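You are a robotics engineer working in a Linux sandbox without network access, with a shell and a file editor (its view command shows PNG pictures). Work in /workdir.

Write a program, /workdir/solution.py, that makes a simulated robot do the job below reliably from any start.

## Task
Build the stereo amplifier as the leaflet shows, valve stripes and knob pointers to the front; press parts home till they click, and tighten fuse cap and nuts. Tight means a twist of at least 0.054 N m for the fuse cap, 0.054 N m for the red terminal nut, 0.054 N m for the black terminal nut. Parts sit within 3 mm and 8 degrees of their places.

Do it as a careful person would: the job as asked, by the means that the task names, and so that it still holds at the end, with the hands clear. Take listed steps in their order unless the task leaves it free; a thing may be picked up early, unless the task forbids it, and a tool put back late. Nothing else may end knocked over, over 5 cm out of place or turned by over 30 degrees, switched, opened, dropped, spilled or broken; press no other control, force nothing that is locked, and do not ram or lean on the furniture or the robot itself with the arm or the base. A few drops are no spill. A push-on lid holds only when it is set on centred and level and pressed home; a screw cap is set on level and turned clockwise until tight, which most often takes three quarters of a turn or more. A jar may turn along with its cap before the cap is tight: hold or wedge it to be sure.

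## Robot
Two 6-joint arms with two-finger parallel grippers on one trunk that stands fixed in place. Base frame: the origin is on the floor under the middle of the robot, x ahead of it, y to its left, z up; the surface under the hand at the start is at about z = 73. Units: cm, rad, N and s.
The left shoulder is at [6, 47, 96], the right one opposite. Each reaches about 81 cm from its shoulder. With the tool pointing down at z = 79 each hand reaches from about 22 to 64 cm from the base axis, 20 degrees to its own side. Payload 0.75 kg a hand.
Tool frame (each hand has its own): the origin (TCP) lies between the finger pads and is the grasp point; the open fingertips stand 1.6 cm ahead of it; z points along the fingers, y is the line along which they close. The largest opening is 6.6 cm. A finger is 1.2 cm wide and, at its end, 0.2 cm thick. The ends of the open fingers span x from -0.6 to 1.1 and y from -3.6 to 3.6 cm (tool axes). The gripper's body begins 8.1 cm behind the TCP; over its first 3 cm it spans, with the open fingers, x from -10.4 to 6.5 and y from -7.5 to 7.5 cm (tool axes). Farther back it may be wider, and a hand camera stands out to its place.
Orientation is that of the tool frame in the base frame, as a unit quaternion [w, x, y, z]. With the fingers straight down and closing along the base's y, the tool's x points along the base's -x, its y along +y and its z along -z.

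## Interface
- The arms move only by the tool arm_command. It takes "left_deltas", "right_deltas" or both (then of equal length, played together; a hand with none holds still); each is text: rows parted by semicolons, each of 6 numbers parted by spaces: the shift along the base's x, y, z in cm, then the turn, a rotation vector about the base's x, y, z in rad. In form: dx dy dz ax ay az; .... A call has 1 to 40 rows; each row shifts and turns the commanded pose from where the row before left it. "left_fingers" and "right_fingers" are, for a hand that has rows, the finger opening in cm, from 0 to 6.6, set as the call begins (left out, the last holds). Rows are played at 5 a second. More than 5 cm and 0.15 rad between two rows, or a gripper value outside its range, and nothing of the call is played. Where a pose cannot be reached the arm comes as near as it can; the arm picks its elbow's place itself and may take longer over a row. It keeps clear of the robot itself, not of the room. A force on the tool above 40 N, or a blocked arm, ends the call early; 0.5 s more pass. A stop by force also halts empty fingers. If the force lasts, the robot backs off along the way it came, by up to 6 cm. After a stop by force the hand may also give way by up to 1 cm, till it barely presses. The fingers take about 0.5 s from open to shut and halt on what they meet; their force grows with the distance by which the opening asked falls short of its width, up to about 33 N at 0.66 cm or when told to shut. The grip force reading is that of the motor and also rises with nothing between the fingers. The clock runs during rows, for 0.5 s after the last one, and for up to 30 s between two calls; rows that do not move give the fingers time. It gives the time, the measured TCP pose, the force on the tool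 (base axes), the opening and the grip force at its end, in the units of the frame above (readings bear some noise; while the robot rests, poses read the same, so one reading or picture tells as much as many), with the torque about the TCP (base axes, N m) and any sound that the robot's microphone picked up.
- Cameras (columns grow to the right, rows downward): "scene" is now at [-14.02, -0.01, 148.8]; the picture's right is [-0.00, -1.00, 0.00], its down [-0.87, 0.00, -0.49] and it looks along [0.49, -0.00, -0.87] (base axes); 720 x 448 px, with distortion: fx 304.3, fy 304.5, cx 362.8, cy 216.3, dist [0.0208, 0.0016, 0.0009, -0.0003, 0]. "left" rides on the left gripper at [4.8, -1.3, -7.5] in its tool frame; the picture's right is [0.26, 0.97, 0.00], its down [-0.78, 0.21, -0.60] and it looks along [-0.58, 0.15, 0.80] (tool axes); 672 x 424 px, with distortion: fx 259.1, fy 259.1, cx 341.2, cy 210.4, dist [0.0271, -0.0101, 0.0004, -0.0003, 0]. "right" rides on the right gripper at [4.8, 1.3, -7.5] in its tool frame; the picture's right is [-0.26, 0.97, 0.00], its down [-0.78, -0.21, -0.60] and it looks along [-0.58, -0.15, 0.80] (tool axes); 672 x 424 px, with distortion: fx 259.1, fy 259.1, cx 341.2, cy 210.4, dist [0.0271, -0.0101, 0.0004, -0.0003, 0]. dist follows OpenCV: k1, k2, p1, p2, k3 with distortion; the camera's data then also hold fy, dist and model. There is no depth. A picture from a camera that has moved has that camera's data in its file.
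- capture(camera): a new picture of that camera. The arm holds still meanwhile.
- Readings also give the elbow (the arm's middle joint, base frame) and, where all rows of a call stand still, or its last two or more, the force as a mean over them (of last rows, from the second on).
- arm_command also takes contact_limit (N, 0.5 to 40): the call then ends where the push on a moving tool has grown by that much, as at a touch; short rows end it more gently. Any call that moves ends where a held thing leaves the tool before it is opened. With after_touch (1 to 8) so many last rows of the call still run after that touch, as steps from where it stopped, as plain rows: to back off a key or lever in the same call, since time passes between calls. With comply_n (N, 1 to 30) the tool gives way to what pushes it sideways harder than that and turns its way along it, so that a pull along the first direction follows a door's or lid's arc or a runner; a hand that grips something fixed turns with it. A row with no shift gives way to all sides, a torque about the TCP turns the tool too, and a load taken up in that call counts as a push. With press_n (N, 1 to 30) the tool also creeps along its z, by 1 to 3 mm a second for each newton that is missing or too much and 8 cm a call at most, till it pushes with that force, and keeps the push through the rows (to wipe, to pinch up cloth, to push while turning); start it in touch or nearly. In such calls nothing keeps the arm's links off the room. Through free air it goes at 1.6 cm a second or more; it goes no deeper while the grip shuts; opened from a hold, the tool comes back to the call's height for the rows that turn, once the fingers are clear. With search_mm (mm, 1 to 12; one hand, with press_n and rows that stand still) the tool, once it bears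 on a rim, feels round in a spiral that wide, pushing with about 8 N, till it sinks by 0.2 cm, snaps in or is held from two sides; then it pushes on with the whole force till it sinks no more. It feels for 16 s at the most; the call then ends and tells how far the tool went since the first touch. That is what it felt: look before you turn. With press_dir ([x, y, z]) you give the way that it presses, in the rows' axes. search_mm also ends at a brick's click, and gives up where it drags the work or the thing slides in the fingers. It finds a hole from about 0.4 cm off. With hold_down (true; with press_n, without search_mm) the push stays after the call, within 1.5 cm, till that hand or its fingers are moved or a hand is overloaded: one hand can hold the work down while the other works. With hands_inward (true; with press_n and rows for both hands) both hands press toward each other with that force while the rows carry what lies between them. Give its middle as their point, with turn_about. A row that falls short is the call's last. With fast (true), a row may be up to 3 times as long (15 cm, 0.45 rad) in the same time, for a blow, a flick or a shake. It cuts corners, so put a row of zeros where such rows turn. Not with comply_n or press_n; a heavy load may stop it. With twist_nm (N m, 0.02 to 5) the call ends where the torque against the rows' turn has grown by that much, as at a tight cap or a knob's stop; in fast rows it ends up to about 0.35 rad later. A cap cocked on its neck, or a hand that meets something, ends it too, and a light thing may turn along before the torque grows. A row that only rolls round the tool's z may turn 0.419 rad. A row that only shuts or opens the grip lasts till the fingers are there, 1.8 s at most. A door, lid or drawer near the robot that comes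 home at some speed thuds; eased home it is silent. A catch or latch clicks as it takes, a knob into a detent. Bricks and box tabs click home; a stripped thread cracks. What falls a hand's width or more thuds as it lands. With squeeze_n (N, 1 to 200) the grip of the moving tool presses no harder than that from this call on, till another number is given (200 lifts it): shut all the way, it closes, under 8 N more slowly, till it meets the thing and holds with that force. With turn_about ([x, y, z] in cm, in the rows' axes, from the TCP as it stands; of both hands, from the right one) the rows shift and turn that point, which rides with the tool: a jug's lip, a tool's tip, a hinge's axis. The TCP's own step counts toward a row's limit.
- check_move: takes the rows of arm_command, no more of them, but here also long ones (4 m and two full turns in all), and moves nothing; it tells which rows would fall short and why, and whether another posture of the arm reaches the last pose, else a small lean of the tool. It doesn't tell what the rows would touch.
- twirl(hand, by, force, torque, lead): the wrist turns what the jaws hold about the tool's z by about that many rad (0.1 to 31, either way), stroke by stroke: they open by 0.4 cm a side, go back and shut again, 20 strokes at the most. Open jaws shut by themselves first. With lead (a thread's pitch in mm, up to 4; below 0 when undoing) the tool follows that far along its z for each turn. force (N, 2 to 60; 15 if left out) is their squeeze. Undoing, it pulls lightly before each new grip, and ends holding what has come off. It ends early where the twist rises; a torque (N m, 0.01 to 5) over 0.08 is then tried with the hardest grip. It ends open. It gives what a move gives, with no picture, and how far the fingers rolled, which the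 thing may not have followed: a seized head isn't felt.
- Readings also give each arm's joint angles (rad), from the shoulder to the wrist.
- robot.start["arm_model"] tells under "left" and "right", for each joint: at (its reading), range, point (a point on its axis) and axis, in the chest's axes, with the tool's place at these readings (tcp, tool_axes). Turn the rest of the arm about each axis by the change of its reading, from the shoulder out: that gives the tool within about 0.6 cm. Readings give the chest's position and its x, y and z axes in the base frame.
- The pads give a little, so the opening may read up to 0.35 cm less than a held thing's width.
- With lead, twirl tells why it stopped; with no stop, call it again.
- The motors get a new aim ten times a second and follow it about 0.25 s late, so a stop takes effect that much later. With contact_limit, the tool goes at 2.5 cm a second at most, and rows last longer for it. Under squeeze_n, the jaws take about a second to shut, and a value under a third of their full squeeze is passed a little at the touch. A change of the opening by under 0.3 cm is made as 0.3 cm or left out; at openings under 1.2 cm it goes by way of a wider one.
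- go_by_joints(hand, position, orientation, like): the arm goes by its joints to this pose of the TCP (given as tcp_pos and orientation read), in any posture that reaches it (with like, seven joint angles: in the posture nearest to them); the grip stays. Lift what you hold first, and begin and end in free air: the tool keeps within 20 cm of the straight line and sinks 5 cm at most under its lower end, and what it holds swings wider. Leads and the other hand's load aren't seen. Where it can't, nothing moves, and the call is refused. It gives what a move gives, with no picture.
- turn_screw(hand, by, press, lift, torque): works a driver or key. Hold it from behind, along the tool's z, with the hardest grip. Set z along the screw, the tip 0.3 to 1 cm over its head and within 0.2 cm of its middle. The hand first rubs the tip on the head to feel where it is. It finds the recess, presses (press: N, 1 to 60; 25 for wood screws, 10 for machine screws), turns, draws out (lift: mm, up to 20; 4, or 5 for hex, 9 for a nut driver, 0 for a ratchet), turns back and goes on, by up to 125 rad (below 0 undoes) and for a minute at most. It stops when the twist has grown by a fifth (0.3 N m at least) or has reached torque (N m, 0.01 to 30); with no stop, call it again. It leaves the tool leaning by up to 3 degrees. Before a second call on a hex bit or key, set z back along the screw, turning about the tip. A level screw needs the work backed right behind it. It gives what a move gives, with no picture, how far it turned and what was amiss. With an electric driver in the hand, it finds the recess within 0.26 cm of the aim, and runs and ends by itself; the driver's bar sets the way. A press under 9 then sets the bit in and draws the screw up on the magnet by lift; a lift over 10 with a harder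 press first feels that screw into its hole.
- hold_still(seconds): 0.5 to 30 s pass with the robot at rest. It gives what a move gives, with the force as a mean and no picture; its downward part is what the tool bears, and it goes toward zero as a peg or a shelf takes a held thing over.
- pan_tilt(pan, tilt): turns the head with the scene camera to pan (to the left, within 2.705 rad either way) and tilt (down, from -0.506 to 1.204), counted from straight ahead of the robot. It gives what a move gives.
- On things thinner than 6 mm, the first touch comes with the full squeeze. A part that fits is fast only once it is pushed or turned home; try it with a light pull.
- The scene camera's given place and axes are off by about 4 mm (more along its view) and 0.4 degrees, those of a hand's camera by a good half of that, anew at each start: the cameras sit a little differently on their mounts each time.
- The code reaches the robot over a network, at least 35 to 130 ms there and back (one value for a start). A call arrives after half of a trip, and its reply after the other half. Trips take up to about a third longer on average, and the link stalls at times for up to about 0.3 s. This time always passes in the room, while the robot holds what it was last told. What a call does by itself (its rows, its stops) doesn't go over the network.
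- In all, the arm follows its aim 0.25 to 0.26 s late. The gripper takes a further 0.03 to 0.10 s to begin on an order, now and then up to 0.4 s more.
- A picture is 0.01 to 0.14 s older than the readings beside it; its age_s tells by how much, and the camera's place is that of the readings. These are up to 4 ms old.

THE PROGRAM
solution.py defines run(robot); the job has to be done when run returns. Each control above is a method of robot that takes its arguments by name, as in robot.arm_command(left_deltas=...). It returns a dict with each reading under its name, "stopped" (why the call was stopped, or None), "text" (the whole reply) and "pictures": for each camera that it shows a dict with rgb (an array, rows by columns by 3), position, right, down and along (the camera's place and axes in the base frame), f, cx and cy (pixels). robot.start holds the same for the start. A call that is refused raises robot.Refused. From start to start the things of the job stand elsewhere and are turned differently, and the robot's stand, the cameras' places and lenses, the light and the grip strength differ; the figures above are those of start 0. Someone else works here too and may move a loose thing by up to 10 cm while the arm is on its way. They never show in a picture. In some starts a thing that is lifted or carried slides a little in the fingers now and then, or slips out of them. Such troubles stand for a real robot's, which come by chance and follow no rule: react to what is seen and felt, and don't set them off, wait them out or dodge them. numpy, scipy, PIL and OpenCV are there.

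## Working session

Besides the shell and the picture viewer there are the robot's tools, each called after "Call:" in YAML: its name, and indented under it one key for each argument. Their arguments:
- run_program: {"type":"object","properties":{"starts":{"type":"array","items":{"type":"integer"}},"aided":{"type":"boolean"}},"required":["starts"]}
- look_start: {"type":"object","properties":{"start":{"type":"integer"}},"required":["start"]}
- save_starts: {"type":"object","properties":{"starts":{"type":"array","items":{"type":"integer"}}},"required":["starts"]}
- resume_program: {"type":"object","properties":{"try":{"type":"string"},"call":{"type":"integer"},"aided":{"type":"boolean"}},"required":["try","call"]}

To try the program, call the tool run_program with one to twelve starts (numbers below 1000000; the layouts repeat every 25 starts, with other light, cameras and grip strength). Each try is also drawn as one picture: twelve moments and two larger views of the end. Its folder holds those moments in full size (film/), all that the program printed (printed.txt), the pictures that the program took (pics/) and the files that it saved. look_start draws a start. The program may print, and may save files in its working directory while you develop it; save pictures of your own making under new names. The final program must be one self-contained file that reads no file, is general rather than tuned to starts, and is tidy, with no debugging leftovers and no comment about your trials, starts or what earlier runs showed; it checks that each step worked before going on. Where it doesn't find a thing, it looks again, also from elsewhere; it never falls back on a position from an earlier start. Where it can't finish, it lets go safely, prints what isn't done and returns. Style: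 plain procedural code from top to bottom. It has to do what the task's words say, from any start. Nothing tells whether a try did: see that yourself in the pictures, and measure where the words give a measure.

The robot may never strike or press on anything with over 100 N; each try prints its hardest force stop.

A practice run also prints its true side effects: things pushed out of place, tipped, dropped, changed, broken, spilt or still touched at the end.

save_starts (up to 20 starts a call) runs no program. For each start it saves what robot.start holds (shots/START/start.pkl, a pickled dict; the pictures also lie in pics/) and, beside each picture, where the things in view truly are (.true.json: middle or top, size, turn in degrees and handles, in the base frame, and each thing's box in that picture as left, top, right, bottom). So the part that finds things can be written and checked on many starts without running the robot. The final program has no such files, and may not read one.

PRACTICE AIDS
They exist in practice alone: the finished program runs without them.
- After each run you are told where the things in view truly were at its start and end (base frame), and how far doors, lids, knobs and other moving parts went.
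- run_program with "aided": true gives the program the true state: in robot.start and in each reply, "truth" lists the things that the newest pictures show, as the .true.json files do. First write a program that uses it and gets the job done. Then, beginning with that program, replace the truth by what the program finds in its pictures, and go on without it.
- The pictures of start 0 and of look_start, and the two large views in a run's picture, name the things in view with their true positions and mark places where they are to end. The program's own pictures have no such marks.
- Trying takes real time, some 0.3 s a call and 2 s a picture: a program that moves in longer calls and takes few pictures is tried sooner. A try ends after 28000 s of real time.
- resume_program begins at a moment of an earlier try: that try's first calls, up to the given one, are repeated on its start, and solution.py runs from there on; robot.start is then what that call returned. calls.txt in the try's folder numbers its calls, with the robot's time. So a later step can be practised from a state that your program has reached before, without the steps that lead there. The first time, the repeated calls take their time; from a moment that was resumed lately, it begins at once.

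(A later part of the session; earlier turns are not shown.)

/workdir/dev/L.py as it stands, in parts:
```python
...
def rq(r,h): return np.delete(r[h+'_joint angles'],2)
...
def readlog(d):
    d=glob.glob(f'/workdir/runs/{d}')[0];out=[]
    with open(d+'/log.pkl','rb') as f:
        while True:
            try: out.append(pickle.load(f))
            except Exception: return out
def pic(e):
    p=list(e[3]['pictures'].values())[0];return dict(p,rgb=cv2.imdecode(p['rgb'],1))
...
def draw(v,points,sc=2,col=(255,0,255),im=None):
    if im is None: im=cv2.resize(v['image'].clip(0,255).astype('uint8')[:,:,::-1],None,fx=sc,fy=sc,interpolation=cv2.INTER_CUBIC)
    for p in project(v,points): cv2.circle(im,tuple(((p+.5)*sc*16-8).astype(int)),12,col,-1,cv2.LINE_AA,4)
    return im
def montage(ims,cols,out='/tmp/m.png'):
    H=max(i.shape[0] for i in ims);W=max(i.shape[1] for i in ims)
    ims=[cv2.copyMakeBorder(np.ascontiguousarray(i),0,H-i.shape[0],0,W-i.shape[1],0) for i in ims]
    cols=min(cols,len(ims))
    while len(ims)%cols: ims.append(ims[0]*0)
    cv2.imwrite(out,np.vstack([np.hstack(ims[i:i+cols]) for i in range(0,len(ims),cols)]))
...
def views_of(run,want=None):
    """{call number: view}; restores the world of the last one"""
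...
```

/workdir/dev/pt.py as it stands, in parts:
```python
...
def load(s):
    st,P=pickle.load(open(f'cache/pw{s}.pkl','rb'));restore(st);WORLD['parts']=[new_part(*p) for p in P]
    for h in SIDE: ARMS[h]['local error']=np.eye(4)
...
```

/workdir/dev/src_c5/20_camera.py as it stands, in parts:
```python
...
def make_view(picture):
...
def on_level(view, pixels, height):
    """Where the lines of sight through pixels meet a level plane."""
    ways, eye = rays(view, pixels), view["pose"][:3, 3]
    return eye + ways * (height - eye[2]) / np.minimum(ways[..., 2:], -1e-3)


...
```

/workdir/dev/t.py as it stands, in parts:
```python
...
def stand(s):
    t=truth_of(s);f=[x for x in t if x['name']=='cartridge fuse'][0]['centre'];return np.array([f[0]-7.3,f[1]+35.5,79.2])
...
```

```bash
cd /workdir && grep -v " sink " runs/020_start5/out.txt | sed -E 's/; the commanded pose is now the measured one//; s/\(the readings are from after the stop\)//' | cut -c1-175 | head -230
```

```text
   [82] ['stopped in row 6 (right hand): the force on the tool passed its limit at 42 N ']
   [84] ['stopped in row 4 (right hand): the force on the tool passed its limit at 51 N ']
   [86] ['stopped in row 4 (right hand): the force on the tool passed its limit at 46 N ']
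   [88] ['stopped in row 4 (right hand): the force on the tool passed its limit at 57 N ']
   [90] ['stopped in row 3 (right hand): the force on the tool passed its limit at 56 N ']
   [92] ['stopped in row 3 (right hand): the force on the tool passed its limit at 48 N ']
   [94] ['stopped in row 3 (right hand): the force on the tool passed its limit at 58 N ']
   [96] ['stopped in row 3 (right hand): the force on the tool passed its limit at 48 N ']
   [98] ['stopped in row 3 (right hand): the force on the tool passed its limit at 54 N ']
   [100] ['stopped in row 3 (right hand): the force on the tool passed its limit at 56 N ']
   [101] ['stopped in row 4 (right hand): the force on the tool passed its limit at 40 N ']
   [102] ['stopped in row 4 (right hand): the force on the tool passed its limit at 47 N ']
      cand output valve [7.3 39.0 0.4] t1 [0.61 0.00]
      cand output valve [7.3 31.5 0.4] t1 [0.54 0.00]
      cand rectifier valve [7.3 24.0 1.0] t0 [0.57 0.00]
      cand small driver valve [7.3 -23.0 -1.5] t0 [0.60 0.00]
      cand small driver valve [7.3 -29.5 -1.6] t1 [0.59 0.00]
      cand cartridge fuse [7.2 -35.5 -3.7] t2 [0.62 0.00]
      cand pilot lamp jewel [7.4 -40.5 -2.6] t4 [0.26 0.00]
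      cand output transformer [-5.8 -46.3 -3.1] t15 [0.58 0.99]
      cand output transformer [-5.9 -46.4 -3.0] t99 [0.75 1.18]
      cand output transformer [-15.0 13.2 -2.0] t26 [0.23 0.50]
      cand output transformer [-14.9 13.4 -2.6] t89 [0.68 0.96]
      cand output transformer [-5.9 -46.4 -3.0] t11 [0.78 1.15]
      cand output transformer [-5.9 -46.4 -3.0] t81 [0.72 1.12]
      cand output transformer [-6.0 -46.5 -3.0] t12 [0.40 0.79]
      cand output transformer [-5.8 -46.4 -3.0] t99 [0.76 1.16]
      cand output transformer [-15.0 13.2 -2.0] t26 [0.23 0.50]
      cand output transformer [-14.9 13.4 -2.6] t89 [0.68 0.96]
      cand output transformer [-5.8 -46.5 -3.1] t10 [0.63 -0.86]
      cand output transformer [-5.9 -46.4 -3.6] t92 [0.56 -0.52]
      cand output transformer [-14.9 13.3 -2.2] t15 [0.31 0.59]
      cand output transformer [-14.9 13.4 -2.6] t91 [0.68 0.95]
      cand valve shield [2.5 -34.3 -3.8] t90 [0.77 1.28]
      cand valve shield [1.9 -22.5 -3.8] t90 [0.69 1.18]
      cand valve shield [2.5 -34.3 -3.8] t90 [0.69 1.20]
      cand valve shield [1.9 -22.5 -3.8] t90 [0.62 1.10]
      cand valve shield [1.9 -22.5 -3.8] t90 [0.69 1.18]
      cand valve shield [1.9 -22.5 -3.8] t90 [0.62 1.10]
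      cand valve shield [5.4 -48.5 -4.4] t83 [0.24 0.27]
      cand smoothing capacitor [-1.7 29.0 -2.3] t0 [0.76 0.98]
      cand smoothing capacitor [-0.7 30.0 -3.8] t91 [0.12 0.23]
      cand smoothing capacitor [-1.7 29.0 -2.3] t180 [0.70 0.91]
      cand smoothing capacitor [-1.7 22.5 -2.3] t0 [0.75 0.90]
      cand smoothing capacitor [-0.4 23.0 -3.7] t88 [0.20 0.22]
      cand smoothing capacitor [-1.7 22.5 -2.3] t180 [0.69 0.84]
      cand smoothing capacitor [-1.7 22.5 -2.3] t0 [0.75 0.90]
      cand smoothing capacitor [-0.4 23.0 -3.7] t88 [0.20 0.22]
      cand smoothing capacitor [-1.7 22.5 -2.3] t180 [0.69 0.84]
      cand pointer knob [-10.7 25.5 -4.1] t0 [0.48 1.05]
      cand pointer knob [-10.7 25.3 -4.1] t83 [0.24 0.79]
      cand pointer knob [-10.7 25.4 -4.3] t174 [0.42 0.99]
      cand pointer knob [-10.7 33.4 -4.1] t3 [0.47 0.97]
      cand pointer knob [-10.6 33.8 -4.2] t89 [0.18 0.68]
      cand pointer knob [-10.7 33.4 -4.3] t174 [0.40 0.89]
      cand pointer knob [19.9 1.1 -5.2] t0 [0.10 0.20]
      cand pointer knob [20.2 1.6 -4.7] t90 [0.02 0.13]
      cand pointer knob [19.7 0.9 -5.3] t180 [0.03 0.12]
      cand pointer knob [19.4 47.2 -5.1] t1 [0.31 0.42]
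      cand pointer knob [18.9 47.4 -5.1] t89 [0.31 0.38]
      cand pointer knob [19.0 47.6 -4.9] t174 [0.27 0.38]
      cand pointer knob [-10.7 33.4 -4.1] t3 [0.47 0.97]
      cand pointer knob [-10.6 33.8 -4.2] t89 [0.18 0.68]
      cand pointer knob [-10.7 33.4 -4.3] t174 [0.40 0.89]
      cand pointer knob [19.9 1.1 -5.2] t0 [0.10 0.20]
      cand pointer knob [20.2 1.6 -4.7] t90 [0.02 0.13]
      cand pointer knob [19.7 0.9 -5.3] t180 [0.03 0.12]
      cand pointer knob [19.4 47.2 -5.1] t1 [0.31 0.42]
      cand pointer knob [18.9 47.4 -5.1] t89 [0.31 0.38]
      cand pointer knob [19.0 47.6 -4.9] t174 [0.27 0.38]
      cand pointer knob [-3.9 -46.8 -5.1] t0 [0.36 -0.52]
      cand pointer knob [-3.0 -46.8 -4.8] t90 [0.00 -0.65]
      cand pointer knob [-3.2 -46.4 -5.1] t180 [0.06 -0.34]
      cand fuse cap [3.8 -49.5 -4.6] t3 [0.36 0.68]
      cand fuse cap [4.4 -49.7 -5.6] t92 [0.42 0.73]
      cand fuse cap [3.8 -49.5 -4.6] t175 [0.29 0.60]
      cand fuse cap [-8.9 -36.0 -4.5] t5 [0.50 0.50]
      cand fuse cap [-9.2 -36.0 -4.2] t88 [0.79 1.17]
      cand fuse cap [-8.9 -36.0 -4.4] t176 [0.34 0.33]
      cand fuse cap [-6.5 -49.0 -5.0] t2 [0.10 -0.43]
      cand fuse cap [-5.2 -48.6 -5.1] t89 [0.16 -0.17]
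      cand fuse cap [-5.7 -49.3 -5.0] t180 [0.00 -0.37]
      cand red terminal nut [-14.0 -16.5 -4.4] t1 [0.83 1.38]
      cand red terminal nut [-14.0 -16.4 -4.3] t92 [0.30 0.85]
      cand red terminal nut [-14.0 -16.5 -4.1] t180 [0.57 1.08]
      cand red terminal nut [19.3 53.6 -5.3] t1 [0.09 0.15]
      cand red terminal nut [19.3 54.2 -5.3] t89 [0.15 0.19]
      cand red terminal nut [19.6 53.8 -5.3] t179 [0.13 0.19]
      cand black terminal nut [3.8 -49.6 -5.4] t2 [0.80 1.35]
      cand black terminal nut [3.9 -49.4 -5.3] t90 [0.45 0.98]
      cand black terminal nut [3.8 -49.6 -5.1] t178 [0.54 1.08]
      cand black terminal nut [-5.9 -48.8 -5.4] t0 [0.22 -0.57]
      cand black terminal nut [-5.5 -49.6 -5.3] t90 [0.16 0.36]
      cand black terminal nut [-5.0 -48.8 -5.5] t180 [0.19 0.17]
      cand black terminal nut [5.3 -36.1 -4.5] t0 [0.26 0.15]
      cand black terminal nut [4.6 -36.4 -4.4] t90 [0.36 0.05]
      cand black terminal nut [4.7 -36.4 -4.3] t179 [0.24 -0.15]
      cand pilot lamp jewel [5.2 -50.3 -4.8] t0 [0.34 0.35]
      cand pilot lamp jewel [5.8 -49.6 -5.3] t89 [0.47 0.66]
      cand pilot lamp jewel [6.5 -49.3 -5.8] t178 [0.50 0.59]
      cand pilot lamp jewel [-5.6 -16.1 -3.8] t0 [0.01 -1.60]
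      cand pilot lamp jewel [-4.9 -16.9 -4.3] t90 [0.15 -0.85]
      cand pilot lamp jewel [-5.9 -16.1 -4.5] t180 [0.17 -1.36]
      cand pilot lamp jewel [-7.2 16.1 -3.8] t0 [0.38 -1.24]
      cand pilot lamp jewel [-8.4 16.4 -4.3] t90 [0.01 -1.50]
      cand pilot lamp jewel [-8.1 16.2 -4.4] t180 [0.11 -1.40]
      cand pilot lamp jewel [2.3 -16.2 -3.8] t0 [0.08 -1.53]
      cand pilot lamp jewel [2.3 -17.4 -4.6] t91 [0.18 0.09]
      cand pilot lamp jewel [4.1 -16.9 -4.7] t178 [0.08 -0.30]
  108 SEARCH 26 views reach 100 missing []
== cartridge fuse 0 108 t 231.7 cpu 31
  112 inspect [110, 112] [0.70 0.79] d [1.2 -0.4 0.5] [-2 -2 0] [0.67 inf] [7.3 -35.5 -3.7] t1 TRUE [7.3 -35.5 -3.6] yaw -90.0 tilt 0
  112 plan right pitch -25 h 2.6 w 0.6 last 1.3
  114 before [114] [0.71] d [0.1 -0.1 -0.0] [-0 0 -0] [0.64]
    119 hover [0.2 0.0 0.6] [0.4 -1.6 0.5] 3 F [-3 -0 3]
  120 grip [0.02 0.02 0.06] 0.50
  126 held [126] [0.69] d [-0.7 0.6 0.4] [1 1 -0] [0.62]
  130 held [129, 130] [0.62 0.56] d [0.3 -0.0 -0.0] [1 -1 0] [0.52]
  133 held [132, 133] [0.63 0.57] d [-0.0 -0.1 -0.1] [-2 1 -0] [0.53]
    137 hover [-1.3 -0.3 17.0] [-2.5 1.2 0.1] -0 F [3 7 1]
  158 held [157, 158] [0.63 0.56] d [-0.5 -1.0 0.2] [-2 1 -0] [0.53]
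  158 misfit [0.11 -0.11 0.05] True False
  167 inspect [165, 167] [0.52 0.56] d [-0.3 0.8 -0.0] [4 0 -1] [0.57 inf] [-6.5 -0.0 1.6] t2 TRUE [-6.4 0.0 1.6] yaw -135.0 tilt 0
  167 SEATED False [1.3 -1.1 2.3] TRUE [-6.4 0.0 1.6] yaw -135.0 tilt 0
== fuse cap 0 167 t 326.3 cpu 36
      cand fuse cap [-9.3 -36.0 -4.5] t11 [0.28 0.16]
      cand fuse cap [-9.2 -36.0 -4.2] t88 [0.74 0.92]
      cand fuse cap [-9.2 -36.0 -4.2] t178 [0.25 0.44]
      cand fuse cap [-9.3 -35.9 -4.4] t9 [0.33 0.13]
      cand fuse cap [-9.2 -36.0 -4.2] t88 [0.73 0.89]
      cand fuse cap [-9.2 -35.9 -4.2] t177 [0.25 0.35]
  172 inspect [170, 172] [0.54 0.55] d [-0.1 0.0 0.2] [-0 0 1] [0.74 17.22] [-9.2 -36.0 -4.2] t88 
  172 plan right pitch 68 h 1.5 w 1.94 last 4.9
  174 before [174] [0.65] d [0.2 0.0 -0.0] [0 0 -0] [0.74]
    182 hover [0.0 -0.0 -0.2] [-0.1 -0.0 -0.0] 3 F [-1 -2 3]
  183 grip [-0.01 0.00 -0.02] 1.94
  188 held [188] [0.67] d [-0.6 0.4 -0.1] [2 5 -1] [0.64]
  192 held [191, 192] [0.61 0.55] d [-0.1 0.2 -1.3] [-4 2 -0] [0.67]
  192 put failed
  193 held [193] [0.62] d [-0.1 0.0 0.2] [0 0 -0] [0.74]
  195 held [195] [0.64] d [-1.1 0.9 0.7] [2 4 -0] [0.54]
      cand fuse cap [-8.9 -36.1 -4.4] t3 [0.32 0.12]
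      cand fuse cap [-8.8 -36.1 -4.2] t91 [0.64 0.83]
      cand fuse cap [-8.9 -36.1 -4.2] t179 [0.24 0.43]
      cand fuse cap [-9.0 -36.1 -4.5] t0 [0.31 0.07]
      cand fuse cap [-8.8 -36.1 -4.2] t89 [0.75 0.93]
      cand fuse cap [-8.1 -36.5 -3.9] t178 [0.26 0.42]
  215 inspect [213, 215] [0.55 0.52] d [2.3 -1.1 -2.5] [0 -0 1] [0.75 15.26] [-8.8 -36.1 -4.2] t89 
  215 plan right pitch 68 h 1.5 w 1.94 last 5.5
  217 before [217] [0.65] d [0.3 0.1 -0.1] [0 0 -0] [0.72]
    225 hover [0.3 0.5 0.3] [-0.6 0.0 0.4] 3 F [-3 -4 3]
  226 grip [0.02 -0.06 0.03] 1.91
  230 held [230] [0.60] d [-0.9 0.5 0.7] [2 5 -1] [0.63]
  234 held [233, 234] [0.63 0.56] d [-0.3 -0.6 -2.7] [-4 1 -0] [0.67]
  237 held [236, 237] [0.61 0.54] d [0.0 0.1 -0.0] [0 -0 -0] [0.63]
    241 hover [0.2 0.0 5.9] [0.4 -0.3 -0.1] 3 F [-1 -5 4]
  246 held [245, 246] [0.57 0.58] d [-0.3 -0.6 -0.1] [-3 1 -0] [0.60]
  246 misfit [0.06 0.34 0.04] True False
  257 inspect [255, 257] [0.58 0.66] d [-0.6 -0.2 0.3] [0 1 -0] [0.66 23.41] [-6.4 -0.0 2.7] t2 TRUE [-6.4 0.0 2.7] yaw -136.0 tilt 0
  257 screw left 0.00 16
  259 before [259] [0.72] d [0.2 0.1 0.0] [-0 -0 0] [0.69]
    266 hover [0.4 -0.0 -0.6] [-1.6 -1.0 -0.6] 3 F [2 -1 3]
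    268 stroke 16 [0.4 0.1 -2.1] tq [0.13, -0.02, 0.03] F [8 -11 -6] 1.87
    272 stroke 16 [-1.7 -0.1 -0.1] tq [-0.3, -0.07, 0.04] F [4 -6 -0] 1.94
    276 stroke 16 [-2.1 -0.0 -0.8] tq [0.04, 0.08, 0.08] F [6 -9 0] 1.91
   [282] ['stopped in row 3 (left hand): the torque grew by the amount asked']
    282 stroke 1 [0.3 0.5 -1.3] tq [0.2, 0.19, -0.11] F [4 -4 5] 1.94
   [287] ['stopped in row 3 (left hand): the torque grew by the amount asked']
    287 stroke 0 [0.2 1.0 -0.1] tq [-0.1, -0.13, -0.14] F [0 -0 -0] 1.91
  298 inspect [296, 298] [0.69 0.55] d [0.4 0.5 -3.3] [1 -1 0] [0.72 21.22] [-6.4 0.0 2.3] t1 TRUE [-6.4 0.0 2.4] yaw -136.0 tilt 0
  298 SEATED True [0.3 0.4 1.4] TRUE [-6.4 0.0 2.4] yaw -136.0 tilt 0
== pilot lamp jewel -15 298 t 581.0 cpu 50
      cand pilot lamp jewel [6.4 -49.7 -5.6] t89 [0.39 0.39]
      cand pilot lamp jewel [3.5 -49.7 -5.1] t90 [0.20 -0.46]
      cand pilot lamp jewel [3.9 -49.9 -5.3] t93 [0.24 -0.42]
      cand pilot lamp jewel [3.8 -49.6 -5.4] t177 [0.31 -0.33]
      cand pilot lamp jewel [3.7 -49.7 -5.3] t88 [0.40 -0.15]
  303 inspect [301, 303] [0.00 0.47] d [6.8 -1.5 -0.3] [2 -1 -12] [0.60 15.16] [6.3 -49.7 -5.3] t91 
  303 plan right pitch 115 h 0.7 w 1.78 rest [-3.7 -29.9 -4.3] 9.8
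  305 before [305] [0.32] d [-0.5 -0.5 0.0] [-0 0 0] [0.71]
    312 hover [-0.6 -0.1 -0.7] [0.0 0.0 -0.0] 2 F [-6 -3 3]
  313 grip [-0.00 -0.05 -0.08] 1.66
  316 held [316] [0.32] d [-0.1 0.1 0.4] [-1 1 -0] [0.74]
  318 held [318] [0.52] d [-0.2 -0.4 -1.0] [2 3 -1] [0.64]
      cand pilot lamp jewel [-4.7 -29.7 -4.5] t87 [0.23 0.31]
      cand pilot lamp jewel [-4.0 -30.0 -4.6] t176 [0.30 0.38]
      cand pilot lamp jewel [-4.4 -29.7 -4.3] t91 [0.58 0.62]
      cand pilot lamp jewel [-4.0 -30.0 -4.7] t177 [0.32 0.40]
  334 inspect [332, 334] [0.56 0.54] d [1.4 -0.7 0.4] [-0 -1 -1] [0.59 11.97] [-4.4 -29.7 -4.3] t90 
  336 inspect [332, 334, 336] [0.56 0.54 0.49] d [-0.4 0.4 -0.1] [-0 -0 2] [0.58 20.72] [-4.5 -29.7 -4.3] t91 
  336 plan right pitch 53 h 0.3 w 1.78 last 2.7
  339 before [339] [0.54] d [0.9 -0.6 -0.0] [0 0 -0] [0.54]
    345 hover [-0.1 -0.9 -0.3] [0.4 -0.6 -0.2] 3 F [0 2 3]
  346 grip [0.01 0.08 -0.04] 1.66
  350 held [350] [0.53] d [1.3 -0.9 -0.6] [-2 -3 0] [0.67]
  354 held [353, 354] [0.57 0.41] d [0.3 -0.4 1.4] [2 0 -0] [0.63]
  357 held [356, 357] [0.59 0.43] d [0.1 -0.1 -0.0] [-1 -0 0] [0.64]
    363 hover [-0.3 -0.0 5.1] [-0.5 -0.8 0.2] 4 F [-2 -1 4]
    367 push [0.2 0.2 2.9] [-0.3 -0.7 -0.1] 12 F [2 -0 12]
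    368 push [0.4 -0.1 3.0] [-0.2 -0.6 -0.3] 21 F [-1 2 21]
    369 push [0.6 -0.1 2.9] [0.5 -0.7 -0.5] 26 F [0 1 26]
    370 push [0.6 -0.1 3.0] [1.1 -1.1 -0.6] 31 F [-1 3 30]
    371 push [0.6 -0.1 2.8] [1.6 -1.6 -0.6] 35 F [-4 0 36]
  374 held [373, 374] [0.50 0.43] d [-0.1 -0.3 0.2] [-0 0 -0] [0.72]
  374 misfit [0.03 0.35 0.03] True False
    375 push [0.0 -0.6 3.1] [0.1 -0.2 -0.7] 12 F [-5 0 12]
    376 push [0.1 -0.5 3.1] [0.1 -0.2 -0.7] 23 F [-1 1 23]
    377 push [0.3 -0.4 3.1] [0.5 -0.7 -0.7] 28 F [1 -1 28]
    378 push [0.5 -0.1 3.1] [1.1 -1.2 -0.3] 33 F [-6 -1 34]
  381 held [380, 381] [0.49 0.43] d [0.0 -0.0 -0.0] [-0 0 -0] [0.72]
  381 misfit [0.03 0.33 0.03] True False
  392 inspect [390, 392] [0.67 0.64] d [0.2 -0.2 -1.6] [-6 1 -1] [0.69 18.14] [-4.2 -15.0 1.7] t4 
  393 top right 0.00
    404 push [-0.1 -0.8 3.1] [0.3 -0.1 -0.1] 12 F [-2 -5 11]
   [405] ['heard: snap']
    405 push [0.2 -0.7 2.2] [0.1 -0.2 0.1] 18 F [1 -1 18]
  414 inspect [412, 414] [0.69 0.60] d [-0.7 0.8 -1.9] [4 5 -2] [0.69 18.24] [-4.2 -15.0 1.5] t5 
  414 SEATED True [0.5 -0.2 5.4] 
== red terminal nut 15 414 t 759.3 cpu 62
      cand red terminal nut [-14.0 -16.5 -4.4] t1 [0.67 1.11]
      cand red terminal nut [-14.1 -16.5 -4.1] t96 [0.30 0.73]
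      cand red terminal nut [-14.0 -16.5 -4.1] t179 [0.44 0.84]
  418 inspect [416, 418] [0.60 0.42] d [0.2 0.0 0.7] [-0 0 -0] [0.68 26.30] [-14.0 -16.5 -4.4] t1 TRUE [-14.0 -16.5 -4.4] yaw 143.0 tilt 0
  418 plan left pitch 0 h 0.7 w 1.76 last 1.3
  421 before [421] [0.02] d [-0.3 0.3 -0.1] [0 0 -0] [0.68]
    426 hover [-1.2 2.3 -0.7] [-0.9 0.1 -0.4] 3 F [-2 7 3]
  427 grip [0.13 0.23 -0.07] 1.69
  430 held [430] [0.13] d [-0.2 -0.2 -0.7] [-1 2 -0] [0.52]
  434 held [433, 434] [0.67 0.70] d [-0.4 0.1 0.4] [-0 1 0] [0.48]
  437 held [436, 437] [0.67 0.70] d [0.1 -0.1 0.1] [-1 -1 0] [0.45]
```

```bash
cd /workdir && cat > dev/o.sh <<'EOF'
#!/bin/bash
# o.sh run from to : the log between two call numbers
awk -v a=$2 -v b=$3 '{n=$1; gsub(/[][]/,"",n); if (n ~ /^[0-9]+$/) c=n+0; if (c>=a && c<=b) print}' /workdir/runs/$1/out.txt | grep -Ev "${4:- sink | cand }" | sed -E 's/; the commanded pose is now the measured one//; s/\(the readings are from after the stop\)//; s/tool went since the first touch//; s/it sank and bears again, or is held from two sides/sank/' | cut -c1-170
EOF
chmod +x dev/o.sh; dev/o.sh 020_start5 437 540 " sink | cand |torque grew"; echo; dev/o.sh 020_start19 0 700 " sink | cand |torque grew| held | before | grip " | awk '!/stroke/ || ++k%3==0 || $3<8'; cat dev/cl.py; cd dev; python3 cl.py 020_start5 76 90 right
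```

```text
  437 held [436, 437] [0.67 0.70] d [0.1 -0.1 0.1] [-1 -1 0] [0.45]
    441 hover [-0.1 -0.2 11.0] [-0.5 -0.9 0.1] 3 F [1 -2 3]
  447 held [446, 447] [0.70 0.72] d [0.4 -0.2 -0.5] [-0 -0 -0] [0.30]
  447 misfit [0.03 0.55 0.03] True False
  457 inspect [455, 457] [0.61 0.55] d [-0.0 -0.0 0.2] [0 1 0] [0.58 20.84] [-1.8 15.0 2.1] t1 TRUE [-1.8 15.0 2.1] yaw -51.0 tilt 0
  457 screw left 0.00 16
  459 before [459] [0.68] d [-0.1 -0.0 0.0] [-0 -0 -0] [0.50]
    465 hover [-1.2 0.7 0.7] [-1.1 -1.4 -0.4] 3 F [1 -1 3]
    467 stroke 16 [-1.1 -0.8 -0.6] tq [0.03, 0.17, 0.05] F [8 -6 -4] 1.73
    471 stroke 16 [-0.4 -0.6 -0.3] tq [0.03, 0.13, -0.04] F [5 -5 0] 1.66
    475 stroke 16 [-0.7 -1.1 -0.5] tq [-0.14, -0.25, 0.08] F [5 -2 1] 1.66
    481 stroke 16 [0.1 -0.2 -0.9] tq [0.08, 0.19, 0.01] F [11 -6 -6] 1.73
    488 stroke 16 [-0.0 -0.3 -1.0] tq [0.12, 0.14, 0.0] F [12 -6 -6] 1.73
    493 stroke 16 [-0.2 -0.3 -0.6] tq [0.18, 0.16, 0.02] F [8 -4 -0] 1.66
    498 stroke 16 [-1.0 -0.7 -0.1] tq [0.18, 0.25, 0.04] F [8 -5 0] 1.66
    505 stroke 16 [-0.7 -0.9 -1.3] tq [-0.16, -0.23, 0.08] F [6 -3 -5] 1.69
    510 stroke 16 [0.1 -0.6 -0.4] tq [-0.01, -0.04, 0.06] F [10 -5 -1] 1.73
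    515 stroke 2 [-0.1 -0.6 0.4] tq [0.04, 0.13, 0.0] F [1 -0 -1] 1.69
    522 stroke 0 [-0.2 0.4 0.1] tq [-0.09, -0.12, -0.16] F [-1 -0 -0] 1.73
  532 inspect [530, 532] [0.59 0.54] d [0.2 0.2 -4.8] [0 -1 0] [0.58 18.09] [-1.8 15.0 1.6] t1 TRUE [-1.8 15.0 1.6] yaw -50.0 tilt 0
  532 SEATED True [0.3 0.8 1.3] TRUE [-1.8 15.0 1.6] yaw -50.0 tilt 0
== black terminal nut 15 532 t 1070.6 cpu 70
== pointer knob -9.8 532 t 1070.6 cpu 70
== pointer knob 9.8 532 t 1070.6 cpu 70
== output transformer -13.3 532 t 1070.6 cpu 70
== output transformer 13.3 532 t 1070.6 cpu 70
== smoothing capacitor -7 532 t 1070.6 cpu 70
== smoothing capacitor 7 532 t 1070.6 cpu 70
== small driver valve 5.3 532 t 1070.6 cpu 70
== small driver valve -5.3 532 t 1070.6 cpu 70
== valve shield 5.3 532 t 1070.6 cpu 70
== valve shield -5.3 532 t 1070.6 cpu 70
== output valve -10.5 532 t 1070.6 cpu 70
== rectifier valve 0 532 t 1070.6 cpu 70
== output valve 10.5 532 t 1070.6 cpu 70
The amplifier is built.
END 533 t 1077.0 cpu 70

  95 SEARCH 30 views reach 100 missing []
== cartridge fuse 0 95 t 220.8 cpu 32
  99 inspect [97, 99] [0.59 0.79] d [0.5 -0.2 0.2] [-1 -1 0] [0.71 inf] [7.3 -35.5 -3.6] t1 TRUE [7.3 -35.5 -3.6] yaw -90.0 tilt 0
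  99 plan right pitch -15 h 2.6 w 0.6 last 1.1
    113 hover [-0.5 -0.2 -0.7] [0.2 -1.4 0.1] -0 F [6 1 0]
    131 hover [-0.2 -0.4 16.2] [-0.2 0.0 -0.0] 1 F [-8 -10 -1]
  148 misfit [0.54 -0.08 0.21] False False
    163 hover [-0.2 0.1 16.7] [7.6 -8.0 0.1] -1 F [4 5 -0]
    174 push [-2.1 -1.9 5.2] [-0.4 0.4 -0.3] 6 F [-1 -0 6]
  178 misfit [0.15 0.47 0.04] True False
  189 inspect [187, 189] [0.68 0.63] d [1.6 1.9 1.1] [0 0 0] [0.52 inf] [-6.4 0.0 2.3] t2 TRUE [-6.4 0.0 1.6] yaw -118.0 tilt 0
  189 SEATED False [1.1 5.9 2.2] TRUE [-6.4 0.0 1.6] yaw -118.0 tilt 0
  189 plan left pitch 25 h 2.6 w 0.6 last 1.5
    197 hover [-0.2 0.3 0.7] [-1.0 -0.4 -0.3] 1 F [3 -3 2]
  208 inspect [206, 208] [0.73 0.67] d [-1.3 0.5 -0.7] [-0 6 0] [0.48 inf] [-6.4 0.0 2.2] t4 TRUE [-6.3 0.0 1.6] yaw -115.0 tilt 0
  208 SEATED False [0.9 5.1 3.8] TRUE [-6.3 0.0 1.6] yaw -115.0 tilt 0
  208 plan left pitch -25 h 2.6 w 0.6 last 1.7
    216 hover [-0.6 0.5 -0.5] [-0.7 -0.5 -0.5] 2 F [-1 1 2]
    233 hover [-0.2 0.9 15.3] [-0.6 -0.7 -0.1] 2 F [-3 2 2]
  246 misfit [0.09 -0.09 0.02] True False
  255 inspect [253, 255] [0.63 0.60] d [0.3 -1.7 -0.2] [-2 1 0] [0.62 inf] [-6.4 -0.1 1.6] t2 TRUE [-6.4 -0.1 1.6] yaw -106.0 tilt 0
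  255 SEATED False [1.2 -1.1 2.5] TRUE [-6.4 -0.1 1.6] yaw -106.0 tilt 0
== fuse cap 0 255 t 451.9 cpu 45
  260 inspect [257, 260] [0.74 0.43] d [-0.1 -0.0 0.2] [1 -1 0] [0.63 13.67] [1.1 -20.5 -4.2] t90 
  262 inspect [257, 260, 262] [0.74 0.43 0.66] d [0.0 -0.0 -0.1] [-0 0 -0] [0.65 19.76] [1.1 -20.5 -4.2] t90 
  262 plan right pitch 68 h 1.5 w 1.94 last 2.7
    269 hover [0.3 0.2 -0.1] [-0.3 0.7 0.2] 2 F [-8 -4 2]
    286 hover [-0.1 0.3 7.3] [-1.9 2.6 -0.0] 2 F [-3 -7 3]
  292 misfit [0.03 0.33 0.03] True False
  302 inspect [300, 302] [0.67 0.62] d [0.9 -0.6 0.4] [-1 -3 0] [0.73 17.36] [-6.4 -0.0 2.7] t3 TRUE [-6.4 0.0 2.7] yaw -165.0 tilt 0
  302 screw left -15.00 8
    312 hover [0.6 -0.4 0.8] [-0.5 -0.2 -0.3] 2 F [-6 8 1]
    323 stroke 8 [-0.2 0.3 0.4] tq [-0.1, -0.17, 0.05] F [-9 10 0] 1.92
    336 stroke 8 [0.0 1.6 -1.7] tq [-0.06, -0.23, 0.16] F [-9 10 -3] 1.88
    340 stroke 1 [-0.8 -0.0 -1.0] tq [-0.2, -0.08, -0.11] F [-5 7 -4] 1.9
    345 stroke 0 [0.0 -0.1 -1.3] tq [-0.29, -0.22, -0.2] F [-8 11 -6] 1.94
  355 inspect [353, 355] [0.76 0.74] d [0.2 0.3 -3.1] [1 0 0] [0.79 18.15] [-6.4 -0.0 2.3] t2 TRUE [-6.4 0.0 2.4] yaw -164.0 tilt 0
  355 SEATED True [0.8 0.4 2.0] TRUE [-6.4 0.0 2.4] yaw -164.0 tilt 0
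== pilot lamp jewel -15 355 t 642.7 cpu 54
  359 inspect [357, 359] [0.44 0.46] d [-0.1 -1.1 -0.4] [-0 1 0] [0.59 16.94] [3.4 -42.9 -4.3] t88 
  359 plan right pitch 60 h 0.3 w 1.78 last 3.2
    366 hover [-0.3 -0.7 -0.4] [0.2 0.5 0.3] 4 F [1 2 4]
    386 hover [-0.1 -0.1 5.2] [-0.5 0.2 0.2] 1 F [-3 -5 2]
    390 push [0.1 -0.0 2.7] [-0.5 0.0 0.3] 13 F [-2 -2 13]
    391 push [0.4 -0.2 2.5] [-0.4 0.1 0.3] 25 F [-1 -2 25]
    392 push [0.5 -0.3 2.6] [-0.2 -0.1 0.2] 28 F [1 1 28]
    393 push [0.7 -0.2 2.7] [0.4 -0.3 -0.0] 34 F [-3 -7 35]
  396 misfit [0.01 0.27 0.01] True False
    397 push [0.2 -0.2 2.8] [0.2 0.5 0.1] 11 F [2 0 11]
    398 push [0.3 -0.3 2.7] [-0.1 0.5 0.5] 21 F [3 4 20]
    399 push [0.6 -0.3 2.9] [0.5 -0.0 0.5] 28 F [0 -0 28]
    400 push [0.7 -0.3 3.2] [1.3 -0.8 0.8] 36 F [4 1 35]
  403 misfit [0.02 0.31 0.02] True False
  413 inspect [411, 413] [0.68 0.58] d [-0.1 0.0 -1.5] [-3 3 0] [0.66 19.94] [-4.2 -15.0 1.7] t4 
  416 top right 0.00
    428 push [0.2 -0.5 3.1] [0.3 -0.1 -0.2] 11 F [-3 -2 10]
    429 push [0.3 -0.7 2.5] [0.1 -0.0 -0.4] 18 F [0 1 18]
   [430] ['heard: snap']
    430 push [1.3 0.1 2.1] [0.6 -0.6 -0.4] 28 F [8 5 29]
  439 inspect [437, 439] [0.70 0.60] d [0.2 -0.1 -0.9] [2 -1 -0] [0.64 16.39] [-4.2 -15.0 1.6] t2 
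  439 SEATED True [0.1 0.7 2.4] 
== red terminal nut 15 439 t 762.0 cpu 63
  443 inspect [441, 443] [0.54 0.41] d [-0.1 -0.1 0.2] [-1 -1 -0] [0.55 10.12] [2.1 -35.9 -4.4] t1 TRUE [2.0 -36.0 -4.4] yaw 150.0 tilt 0
  445 inspect [441, 443, 445] [0.54 0.41 0.74] d [-0.3 -0.1 -0.2] [-0 1 0] [0.65 21.01] [2.1 -35.9 -4.4] t0 TRUE [2.0 -36.0 -4.4] yaw 150.0 tilt 0
  445 plan right pitch 15 h 0.7 w 1.76 rest [-16.3 4.5 -5.2] 5.7
    456 hover [-0.6 -0.1 -0.5] [0.1 0.2 0.1] 3 F [0 -0 2]
  487 inspect [485, 487] [0.61 0.71] d [0.4 0.1 0.9] [0 -0 150] [0.67 29.19] [-16.1 4.5 -4.4] t0 TRUE [-16.1 4.5 -4.4] yaw 1.0 tilt 0
  487 plan left pitch 0 h 0.7 w 1.76 last 0.8
  493 inspect [491, 493] [0.59 0.71] d [7.1 12.5 0.1] [1 -0 -0] [0.66 32.18] [-15.4 5.8 -4.4] t1 TRUE [-15.4 5.8 -4.4] yaw -5.0 tilt 0
  493 plan left pitch 0 h 0.7 w 1.76 last 1.4
  499 inspect [497, 499] [0.61 0.50] d [3.5 5.9 -0.2] [-1 2 0] [0.65 36.13] [-15.1 6.4 -4.4] t1 TRUE [-15.1 6.4 -4.4] yaw -10.0 tilt 0
  499 plan left pitch 0 h 0.7 w 1.76 last 1.4
    506 hover [0.3 0.3 -0.1] [0.5 0.3 0.1] 3 F [-3 5 2]
    521 hover [-0.4 -0.6 9.5] [0.5 0.5 -0.0] 2 F [-8 6 0]
  528 misfit [0.03 0.58 0.01] True False
  538 inspect [536, 538] [0.71 0.71] d [0.1 -0.1 -0.1] [1 0 0] [0.65 26.49] [-1.8 15.0 2.1] t1 TRUE [-1.8 15.0 2.1] yaw 19.0 tilt 0
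  538 screw left 0.00 16
    547 hover [-0.3 -0.3 0.6] [-0.5 -0.4 -0.4] 2 F [-3 3 1]
    549 stroke 16 [-0.3 -0.1 -1.5] tq [0.1, 0.31, 0.01] F [11 -9 -2] 1.64
    570 stroke 16 [0.2 -0.1 0.7] tq [-0.07, 0.08, 0.07] F [6 -5 -0] 1.64
    586 stroke 16 [0.3 -0.1 -0.4] tq [-0.19, -0.09, 0.08] F [4 -3 -3] 1.74
    602 stroke 6 [-0.8 0.4 -0.0] tq [-0.05, -0.18, -0.11] F [-4 3 1] 1.64
    607 stroke 0 [-0.0 1.5 0.1] tq [0.08, 0.06, -0.08] F [-0 1 -1] 1.64
  618 inspect [616, 618] [0.74 0.70] d [0.0 0.2 -4.6] [0 0 0] [0.65 20.53] [-1.8 15.0 1.6] t1 TRUE [-1.8 15.0 1.6] yaw 20.0 tilt 0
  618 SEATED True [0.4 0.9 1.2] TRUE [-1.8 15.0 1.6] yaw 20.0 tilt 0
== black terminal nut 15 618 t 1161.6 cpu 79
== pointer knob -9.8 618 t 1161.6 cpu 79
== pointer knob 9.8 618 t 1161.6 cpu 79
== output transformer -13.3 618 t 1161.6 cpu 79
== output transformer 13.3 618 t 1161.6 cpu 79
== smoothing capacitor -7 618 t 1161.6 cpu 79
== smoothing capacitor 7 618 t 1161.6 cpu 79
== small driver valve 5.3 618 t 1161.6 cpu 79
== small driver valve -5.3 618 t 1161.6 cpu 79
== valve shield 5.3 618 t 1161.6 cpu 79
== valve shield -5.3 618 t 1161.6 cpu 79
== output valve -10.5 618 t 1161.6 cpu 79
== rectifier valve 0 618 t 1161.6 cpu 79
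== output valve 10.5 618 t 1161.6 cpu 79
The amplifier is built.
END 619 t 1167.7 cpu 79
"""cl.py run lo hi hand: the calls in short"""
from L import *
run,lo,hi,h=sys.argv[1],int(sys.argv[2]),int(sys.argv[3]),sys.argv[4]
for n,name,k,r in readlog(run):
    if lo<=n<=hi and h+'_tcp_pos' in r:
        d=[x for x in k if x.endswith('deltas')];rows=np.array([[float(v) for v in x.split()] for x in k[d[0]].split(';')]) if d else None
        print(n,name[:3],d[0][0] if d else k.get('camera',''),'%d %s'%(len(rows),rows.sum(0).round(2)) if d else '',{a:b for a,b in k.items() if a not in d and a!='camera'} or '',r[h+'_tcp_pos'],'F',np.round(r[h+'_force']),'T',r[h+'_torque'],r[h+'_opening'],'STOP' if r['stopped'] else '')
76 arm r 23 [-25.71   2.37  -1.17  -0.07   0.24   2.49] {'right_fingers': 6.6} [24.44, -9.2, 83.98] F [1. 0. 3.] T [-0.14, 0.1, 0.1] 6.59 
78 arm r 21 [  2.34 -34.68   2.05  -0.18   0.54  -2.37] {'right_fingers': 6.6} [26.37, -43.72, 85.81] F [ 7. -0. -3.] T [-0.03, -0.01, 0.06] 6.59 
80 arm r 11 [24.75 -4.28 -4.89  0.17  0.33 -0.93] {'right_fingers': 6.6} [50.9, -48.03, 80.75] F [-4.  1.  3.] T [0.08, 0.12, 0.12] 6.59 
82 arm r 30 [-2.12 39.47  7.12 -0.71 -0.98  3.38] {'right_fingers': 6.6} [50.4, -48.77, 84.09] F [-4.  0.  4.] T [-0.54, -1.39, -0.71] 6.59 STOP
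83 arm r 5 [ 0.23 -0.09  3.98 -0.01 -0.02 -0.  ]  [50.34, -48.62, 86.79] F [-1.  0. -4.] T [-0.02, -0.18, -0.09] 6.59 
84 arm r 27 [-2.04 40.35 -0.99 -0.62 -0.88  3.36] {'right_fingers': 6.6} [49.93, -49.39, 86.68] F [-6.  0.  5.] T [-0.59, -1.75, -0.69] 6.59 STOP
85 arm r 5 [ 0.17 -0.08  3.97 -0.01 -0.02 -0.  ]  [49.92, -49.19, 89.4] F [-1.  1. -6.] T [-0.01, -0.12, -0.08] 6.59 
86 arm r 27 [-1.34 41.06 -3.55 -0.57 -0.81  3.34] {'right_fingers': 6.6} [49.59, -50.11, 89.32] F [-6. -0.  3.] T [-0.45, -1.59, -0.6] 6.59 STOP
87 arm r 5 [ 0.11 -0.07  3.98 -0.01 -0.02 -0.  ]  [49.52, -49.98, 91.84] F [-1.  0. -5.] T [-0.01, -0.18, -0.09] 6.59 
88 arm r 26 [-2.6  41.93 -5.43 -0.18 -0.72  3.32] {'right_fingers': 6.6} [49.19, -50.65, 92.06] F [-6. -1.  4.] T [-0.47, -1.63, -0.52] 6.59 STOP
89 arm r 5 [ 0.04 -0.05  3.97 -0.01 -0.02 -0.  ]  [49.1, -50.48, 94.52] F [-2.  0. -6.] T [0.05, -0.2, -0.25] 6.59 
90 arm r 26 [-1.95 42.54 -8.17 -0.13 -0.69  3.3 ] {'right_fingers': 6.6} [48.89, -51.14, 94.66] F [-5. -1.  4.] T [-0.44, -1.64, -0.45] 6.59 STOP
```

```bash
cd /workdir/dev && python3 - <<'EOF'
from L import *
for n,name,k,r in readlog('020_start5'):
    if 78<=n<=106 and name=='arm_command':
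        print(n,rq(r,'right'),r['right_elbow'],r['right_torque'],r['right_force'],bool(r['stopped']))
EOF
grep -n "^8[0-3]" ../runs/020_start5/calls.txt | cut -c1-200; ls ../runs/020_start5/film | head -20
```

```text
78 [-0.227 -0.129  2.55   0.504  0.934 -1.311] [8.01, -47.49, 126.49] [-0.03, -0.01, 0.06] [6.8, -0.3, -2.6] False
80 [-0.257  0.595  1.693  0.667  1.007 -0.384] [26.99, -52.48, 117.49] [0.08, 0.12, 0.12] [-4.2, 0.9, 3.3] False
82 [-0.258  0.534  1.653  0.569  1.114 -0.314] [25.71, -52.21, 118.79] [-0.54, -1.39, -0.71] [-4.4, 0.0, 3.5] True
83 [-0.258  0.483  1.637  0.559  1.171 -0.26 ] [24.59, -51.91, 119.82] [-0.02, -0.18, -0.09] [-1.4, 0.5, -4.2] False
84 [-0.253  0.482  1.621  0.487  1.189 -0.278] [24.62, -51.81, 119.8] [-0.59, -1.75, -0.69] [-5.5, 0.2, 4.8] True
85 [-0.25   0.438  1.595  0.478  1.251 -0.223] [23.59, -51.5, 120.62] [-0.01, -0.12, -0.08] [-1.0, 0.9, -6.2] False
86 [-0.248  0.438  1.581  0.414  1.267 -0.236] [23.59, -51.42, 120.62] [-0.45, -1.59, -0.6] [-5.6, -0.3, 3.1] True
87 [-0.248  0.405  1.545  0.412  1.333 -0.192] [22.8, -51.21, 121.22] [-0.01, -0.18, -0.09] [-1.4, 0.2, -5.3] False
88 [-0.248  0.407  1.525  0.368  1.367 -0.218] [22.8, -51.21, 121.22] [-0.47, -1.63, -0.52] [-5.9, -0.8, 4.2] True
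89 [-0.243  0.382  1.48   0.361  1.438 -0.159] [22.2, -51.0, 121.6] [0.05, -0.2, -0.25] [-2.5, 0.1, -6.5] False
90 [-0.244  0.384  1.464  0.325  1.459 -0.192] [22.29, -51.01, 121.59] [-0.44, -1.64, -0.45] [-4.6, -1.4, 4.5] True
91 [-0.239  0.38   1.412  0.328  1.546 -0.127] [22.18, -50.99, 121.6] [0.22, -0.34, -0.38] [-11.3, 1.9, -11.4] False
92 [-0.236  0.382  1.396  0.286  1.567 -0.14 ] [22.3, -50.9, 121.62] [-0.19, -1.7, -0.58] [-6.5, 0.2, 2.4] True
93 [-0.237  0.382  1.33   0.283  1.663 -0.106] [22.21, -50.9, 121.58] [0.08, -0.27, -0.27] [-11.9, 1.7, -10.3] False
94 [-0.232  0.384  1.314  0.234  1.679 -0.119] [22.3, -50.79, 121.61] [-0.53, -1.89, -0.37] [-9.4, 1.4, 2.5] True
95 [-0.23   0.384  1.244  0.244  1.766 -0.073] [22.3, -50.79, 121.61] [0.07, -0.17, -0.3] [-12.0, 1.7, -10.6] False
96 [-0.225  0.386  1.23   0.206  1.78  -0.087] [22.4, -50.81, 121.59] [-0.45, -1.82, -0.31] [-8.6, -0.5, 5.1] True
97 [-0.225  0.384  1.134  0.216  1.874 -0.058] [22.39, -50.72, 121.6] [-0.06, -0.12, -0.1] [-11.2, 2.1, -7.2] False
98 [-0.225  0.387  1.124  0.18   1.885 -0.094] [22.51, -50.69, 121.5] [-0.3, -1.05, -0.15] [-9.2, 1.4, -1.8] True
99 [-0.223  0.41   1.023  0.188  1.991 -0.049] [22.99, -50.89, 121.1] [0.06, -0.16, -0.31] [-24.4, 4.5, -13.3] False
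100 [-0.211  0.408  1.019  0.134  1.99  -0.054] [22.99, -50.59, 121.18] [-0.2, -1.01, -0.17] [-12.2, 1.6, -1.8] True
101 [-0.213  0.442  0.925  0.143  2.093 -0.037] [23.79, -50.8, 120.58] [-0.09, -0.7, -0.06] [5.8, -2.5, 8.5] True
102 [-0.19   0.435  0.934  0.054  2.079 -0.038] [23.7, -50.4, 120.69] [-0.16, -0.9, -0.09] [-8.5, 1.5, 0.0] True
103 [-0.188  0.377  0.932  0.056  2.072 -0.038] [22.3, -50.1, 121.68] [-0.03, 0.14, 0.0] [5.0, -0.9, 0.1] False
104 [ 1.045  0.761  1.192 -0.681  1.222 -1.431] [18.51, -25.4, 113.62] [-0.13, 0.09, -0.14] [2.2, 2.1, 2.8] False
106 [-0.401  0.372  2.136  0.717  0.902 -0.654] [21.09, -53.39, 121.8] [0.1, 0.13, 0.11] [1.6, -1.2, 2.6] False
80:80 184.7 s arm_command
81:81 184.8 s capture
82:82 186.7 s arm_command
83:83 188.2 s arm_command
00_0s.png
01_38s.png
02_82s.png
03_110s.png
04_171s.png
05_247s.png
06_350s.png
07_490s.png
08_684s.png
09_806s.png
10_960s.png
11_1077s.png
```

```bash
cd /workdir/dev && rm -f /tmp/m.png; python3 - <<'EOF'
from L import *
log=readlog('020_start5')
ims=[cv2.resize(cv2.imread('/workdir/runs/020_start5/film/04_171s.png'),(672,424))]
for e in log:
    if e[1]=='capture' and e[0] in (2,81,107): ims.append(cv2.resize(pic(e)['rgb'][:,:,::-1],(672,424)))
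montage(ims,2)
EOF
```

```text
(no output)
```

View /tmp/m.png

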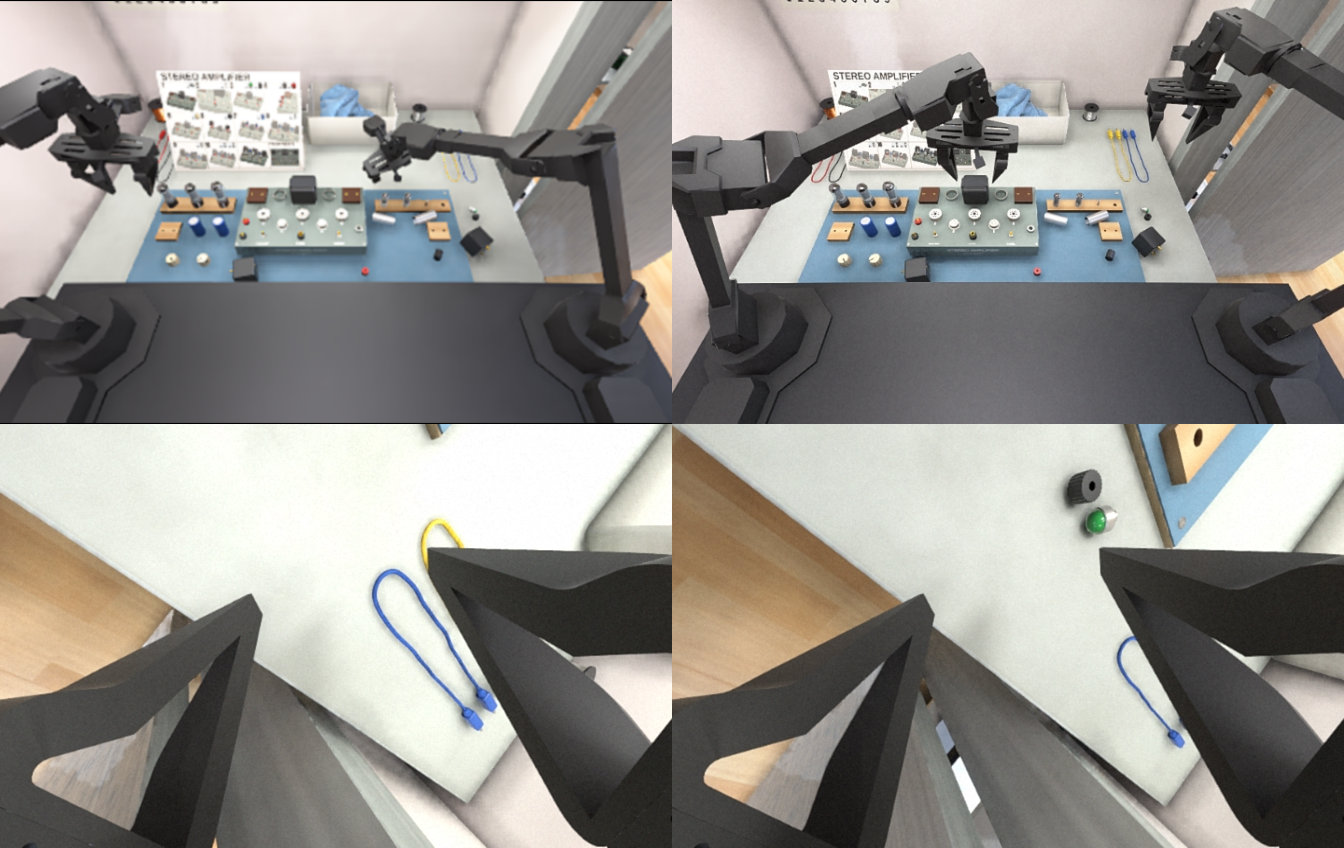

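```bash
cd /workdir/dev && rm -f /tmp/m.png; python3 - <<'EOF'
from t import *
V=views_of('020_start5',(81,107));b=WORLD['bench'][:3,3];print(b)
print('floor corner',on_level(V[81],np.array([[172,187.],[130,232],[255,240]]),0)-b)
ims=[]
for s in (0,1,2,3,4,6,7,8,9,13,17,18):
    st=pickle.load(open(f'/workdir/shots/{s}/start.pkl','rb'));v=make_view(st['pictures']['scene']);o=stand(s)
    P=[o+(x,-62.5,z) for x in (14,) for z in np.arange(-79,60,4)]+[o+(x,61.5,-6.2) for x in np.arange(-30,50,4)]
    ims.append(cv2.resize(draw(v,np.array(P),1),None,fx=.62,fy=.62,interpolation=cv2.INTER_AREA)[:220])
montage(ims,3)
EOF
```

```text
[38.758  9.628 79.2  ]
floor corner [[ 17.891 -78.231 -79.2  ]
 [ 17.981 -95.307 -79.2  ]
 [ 48.79  -77.877 -79.2  ]]
```

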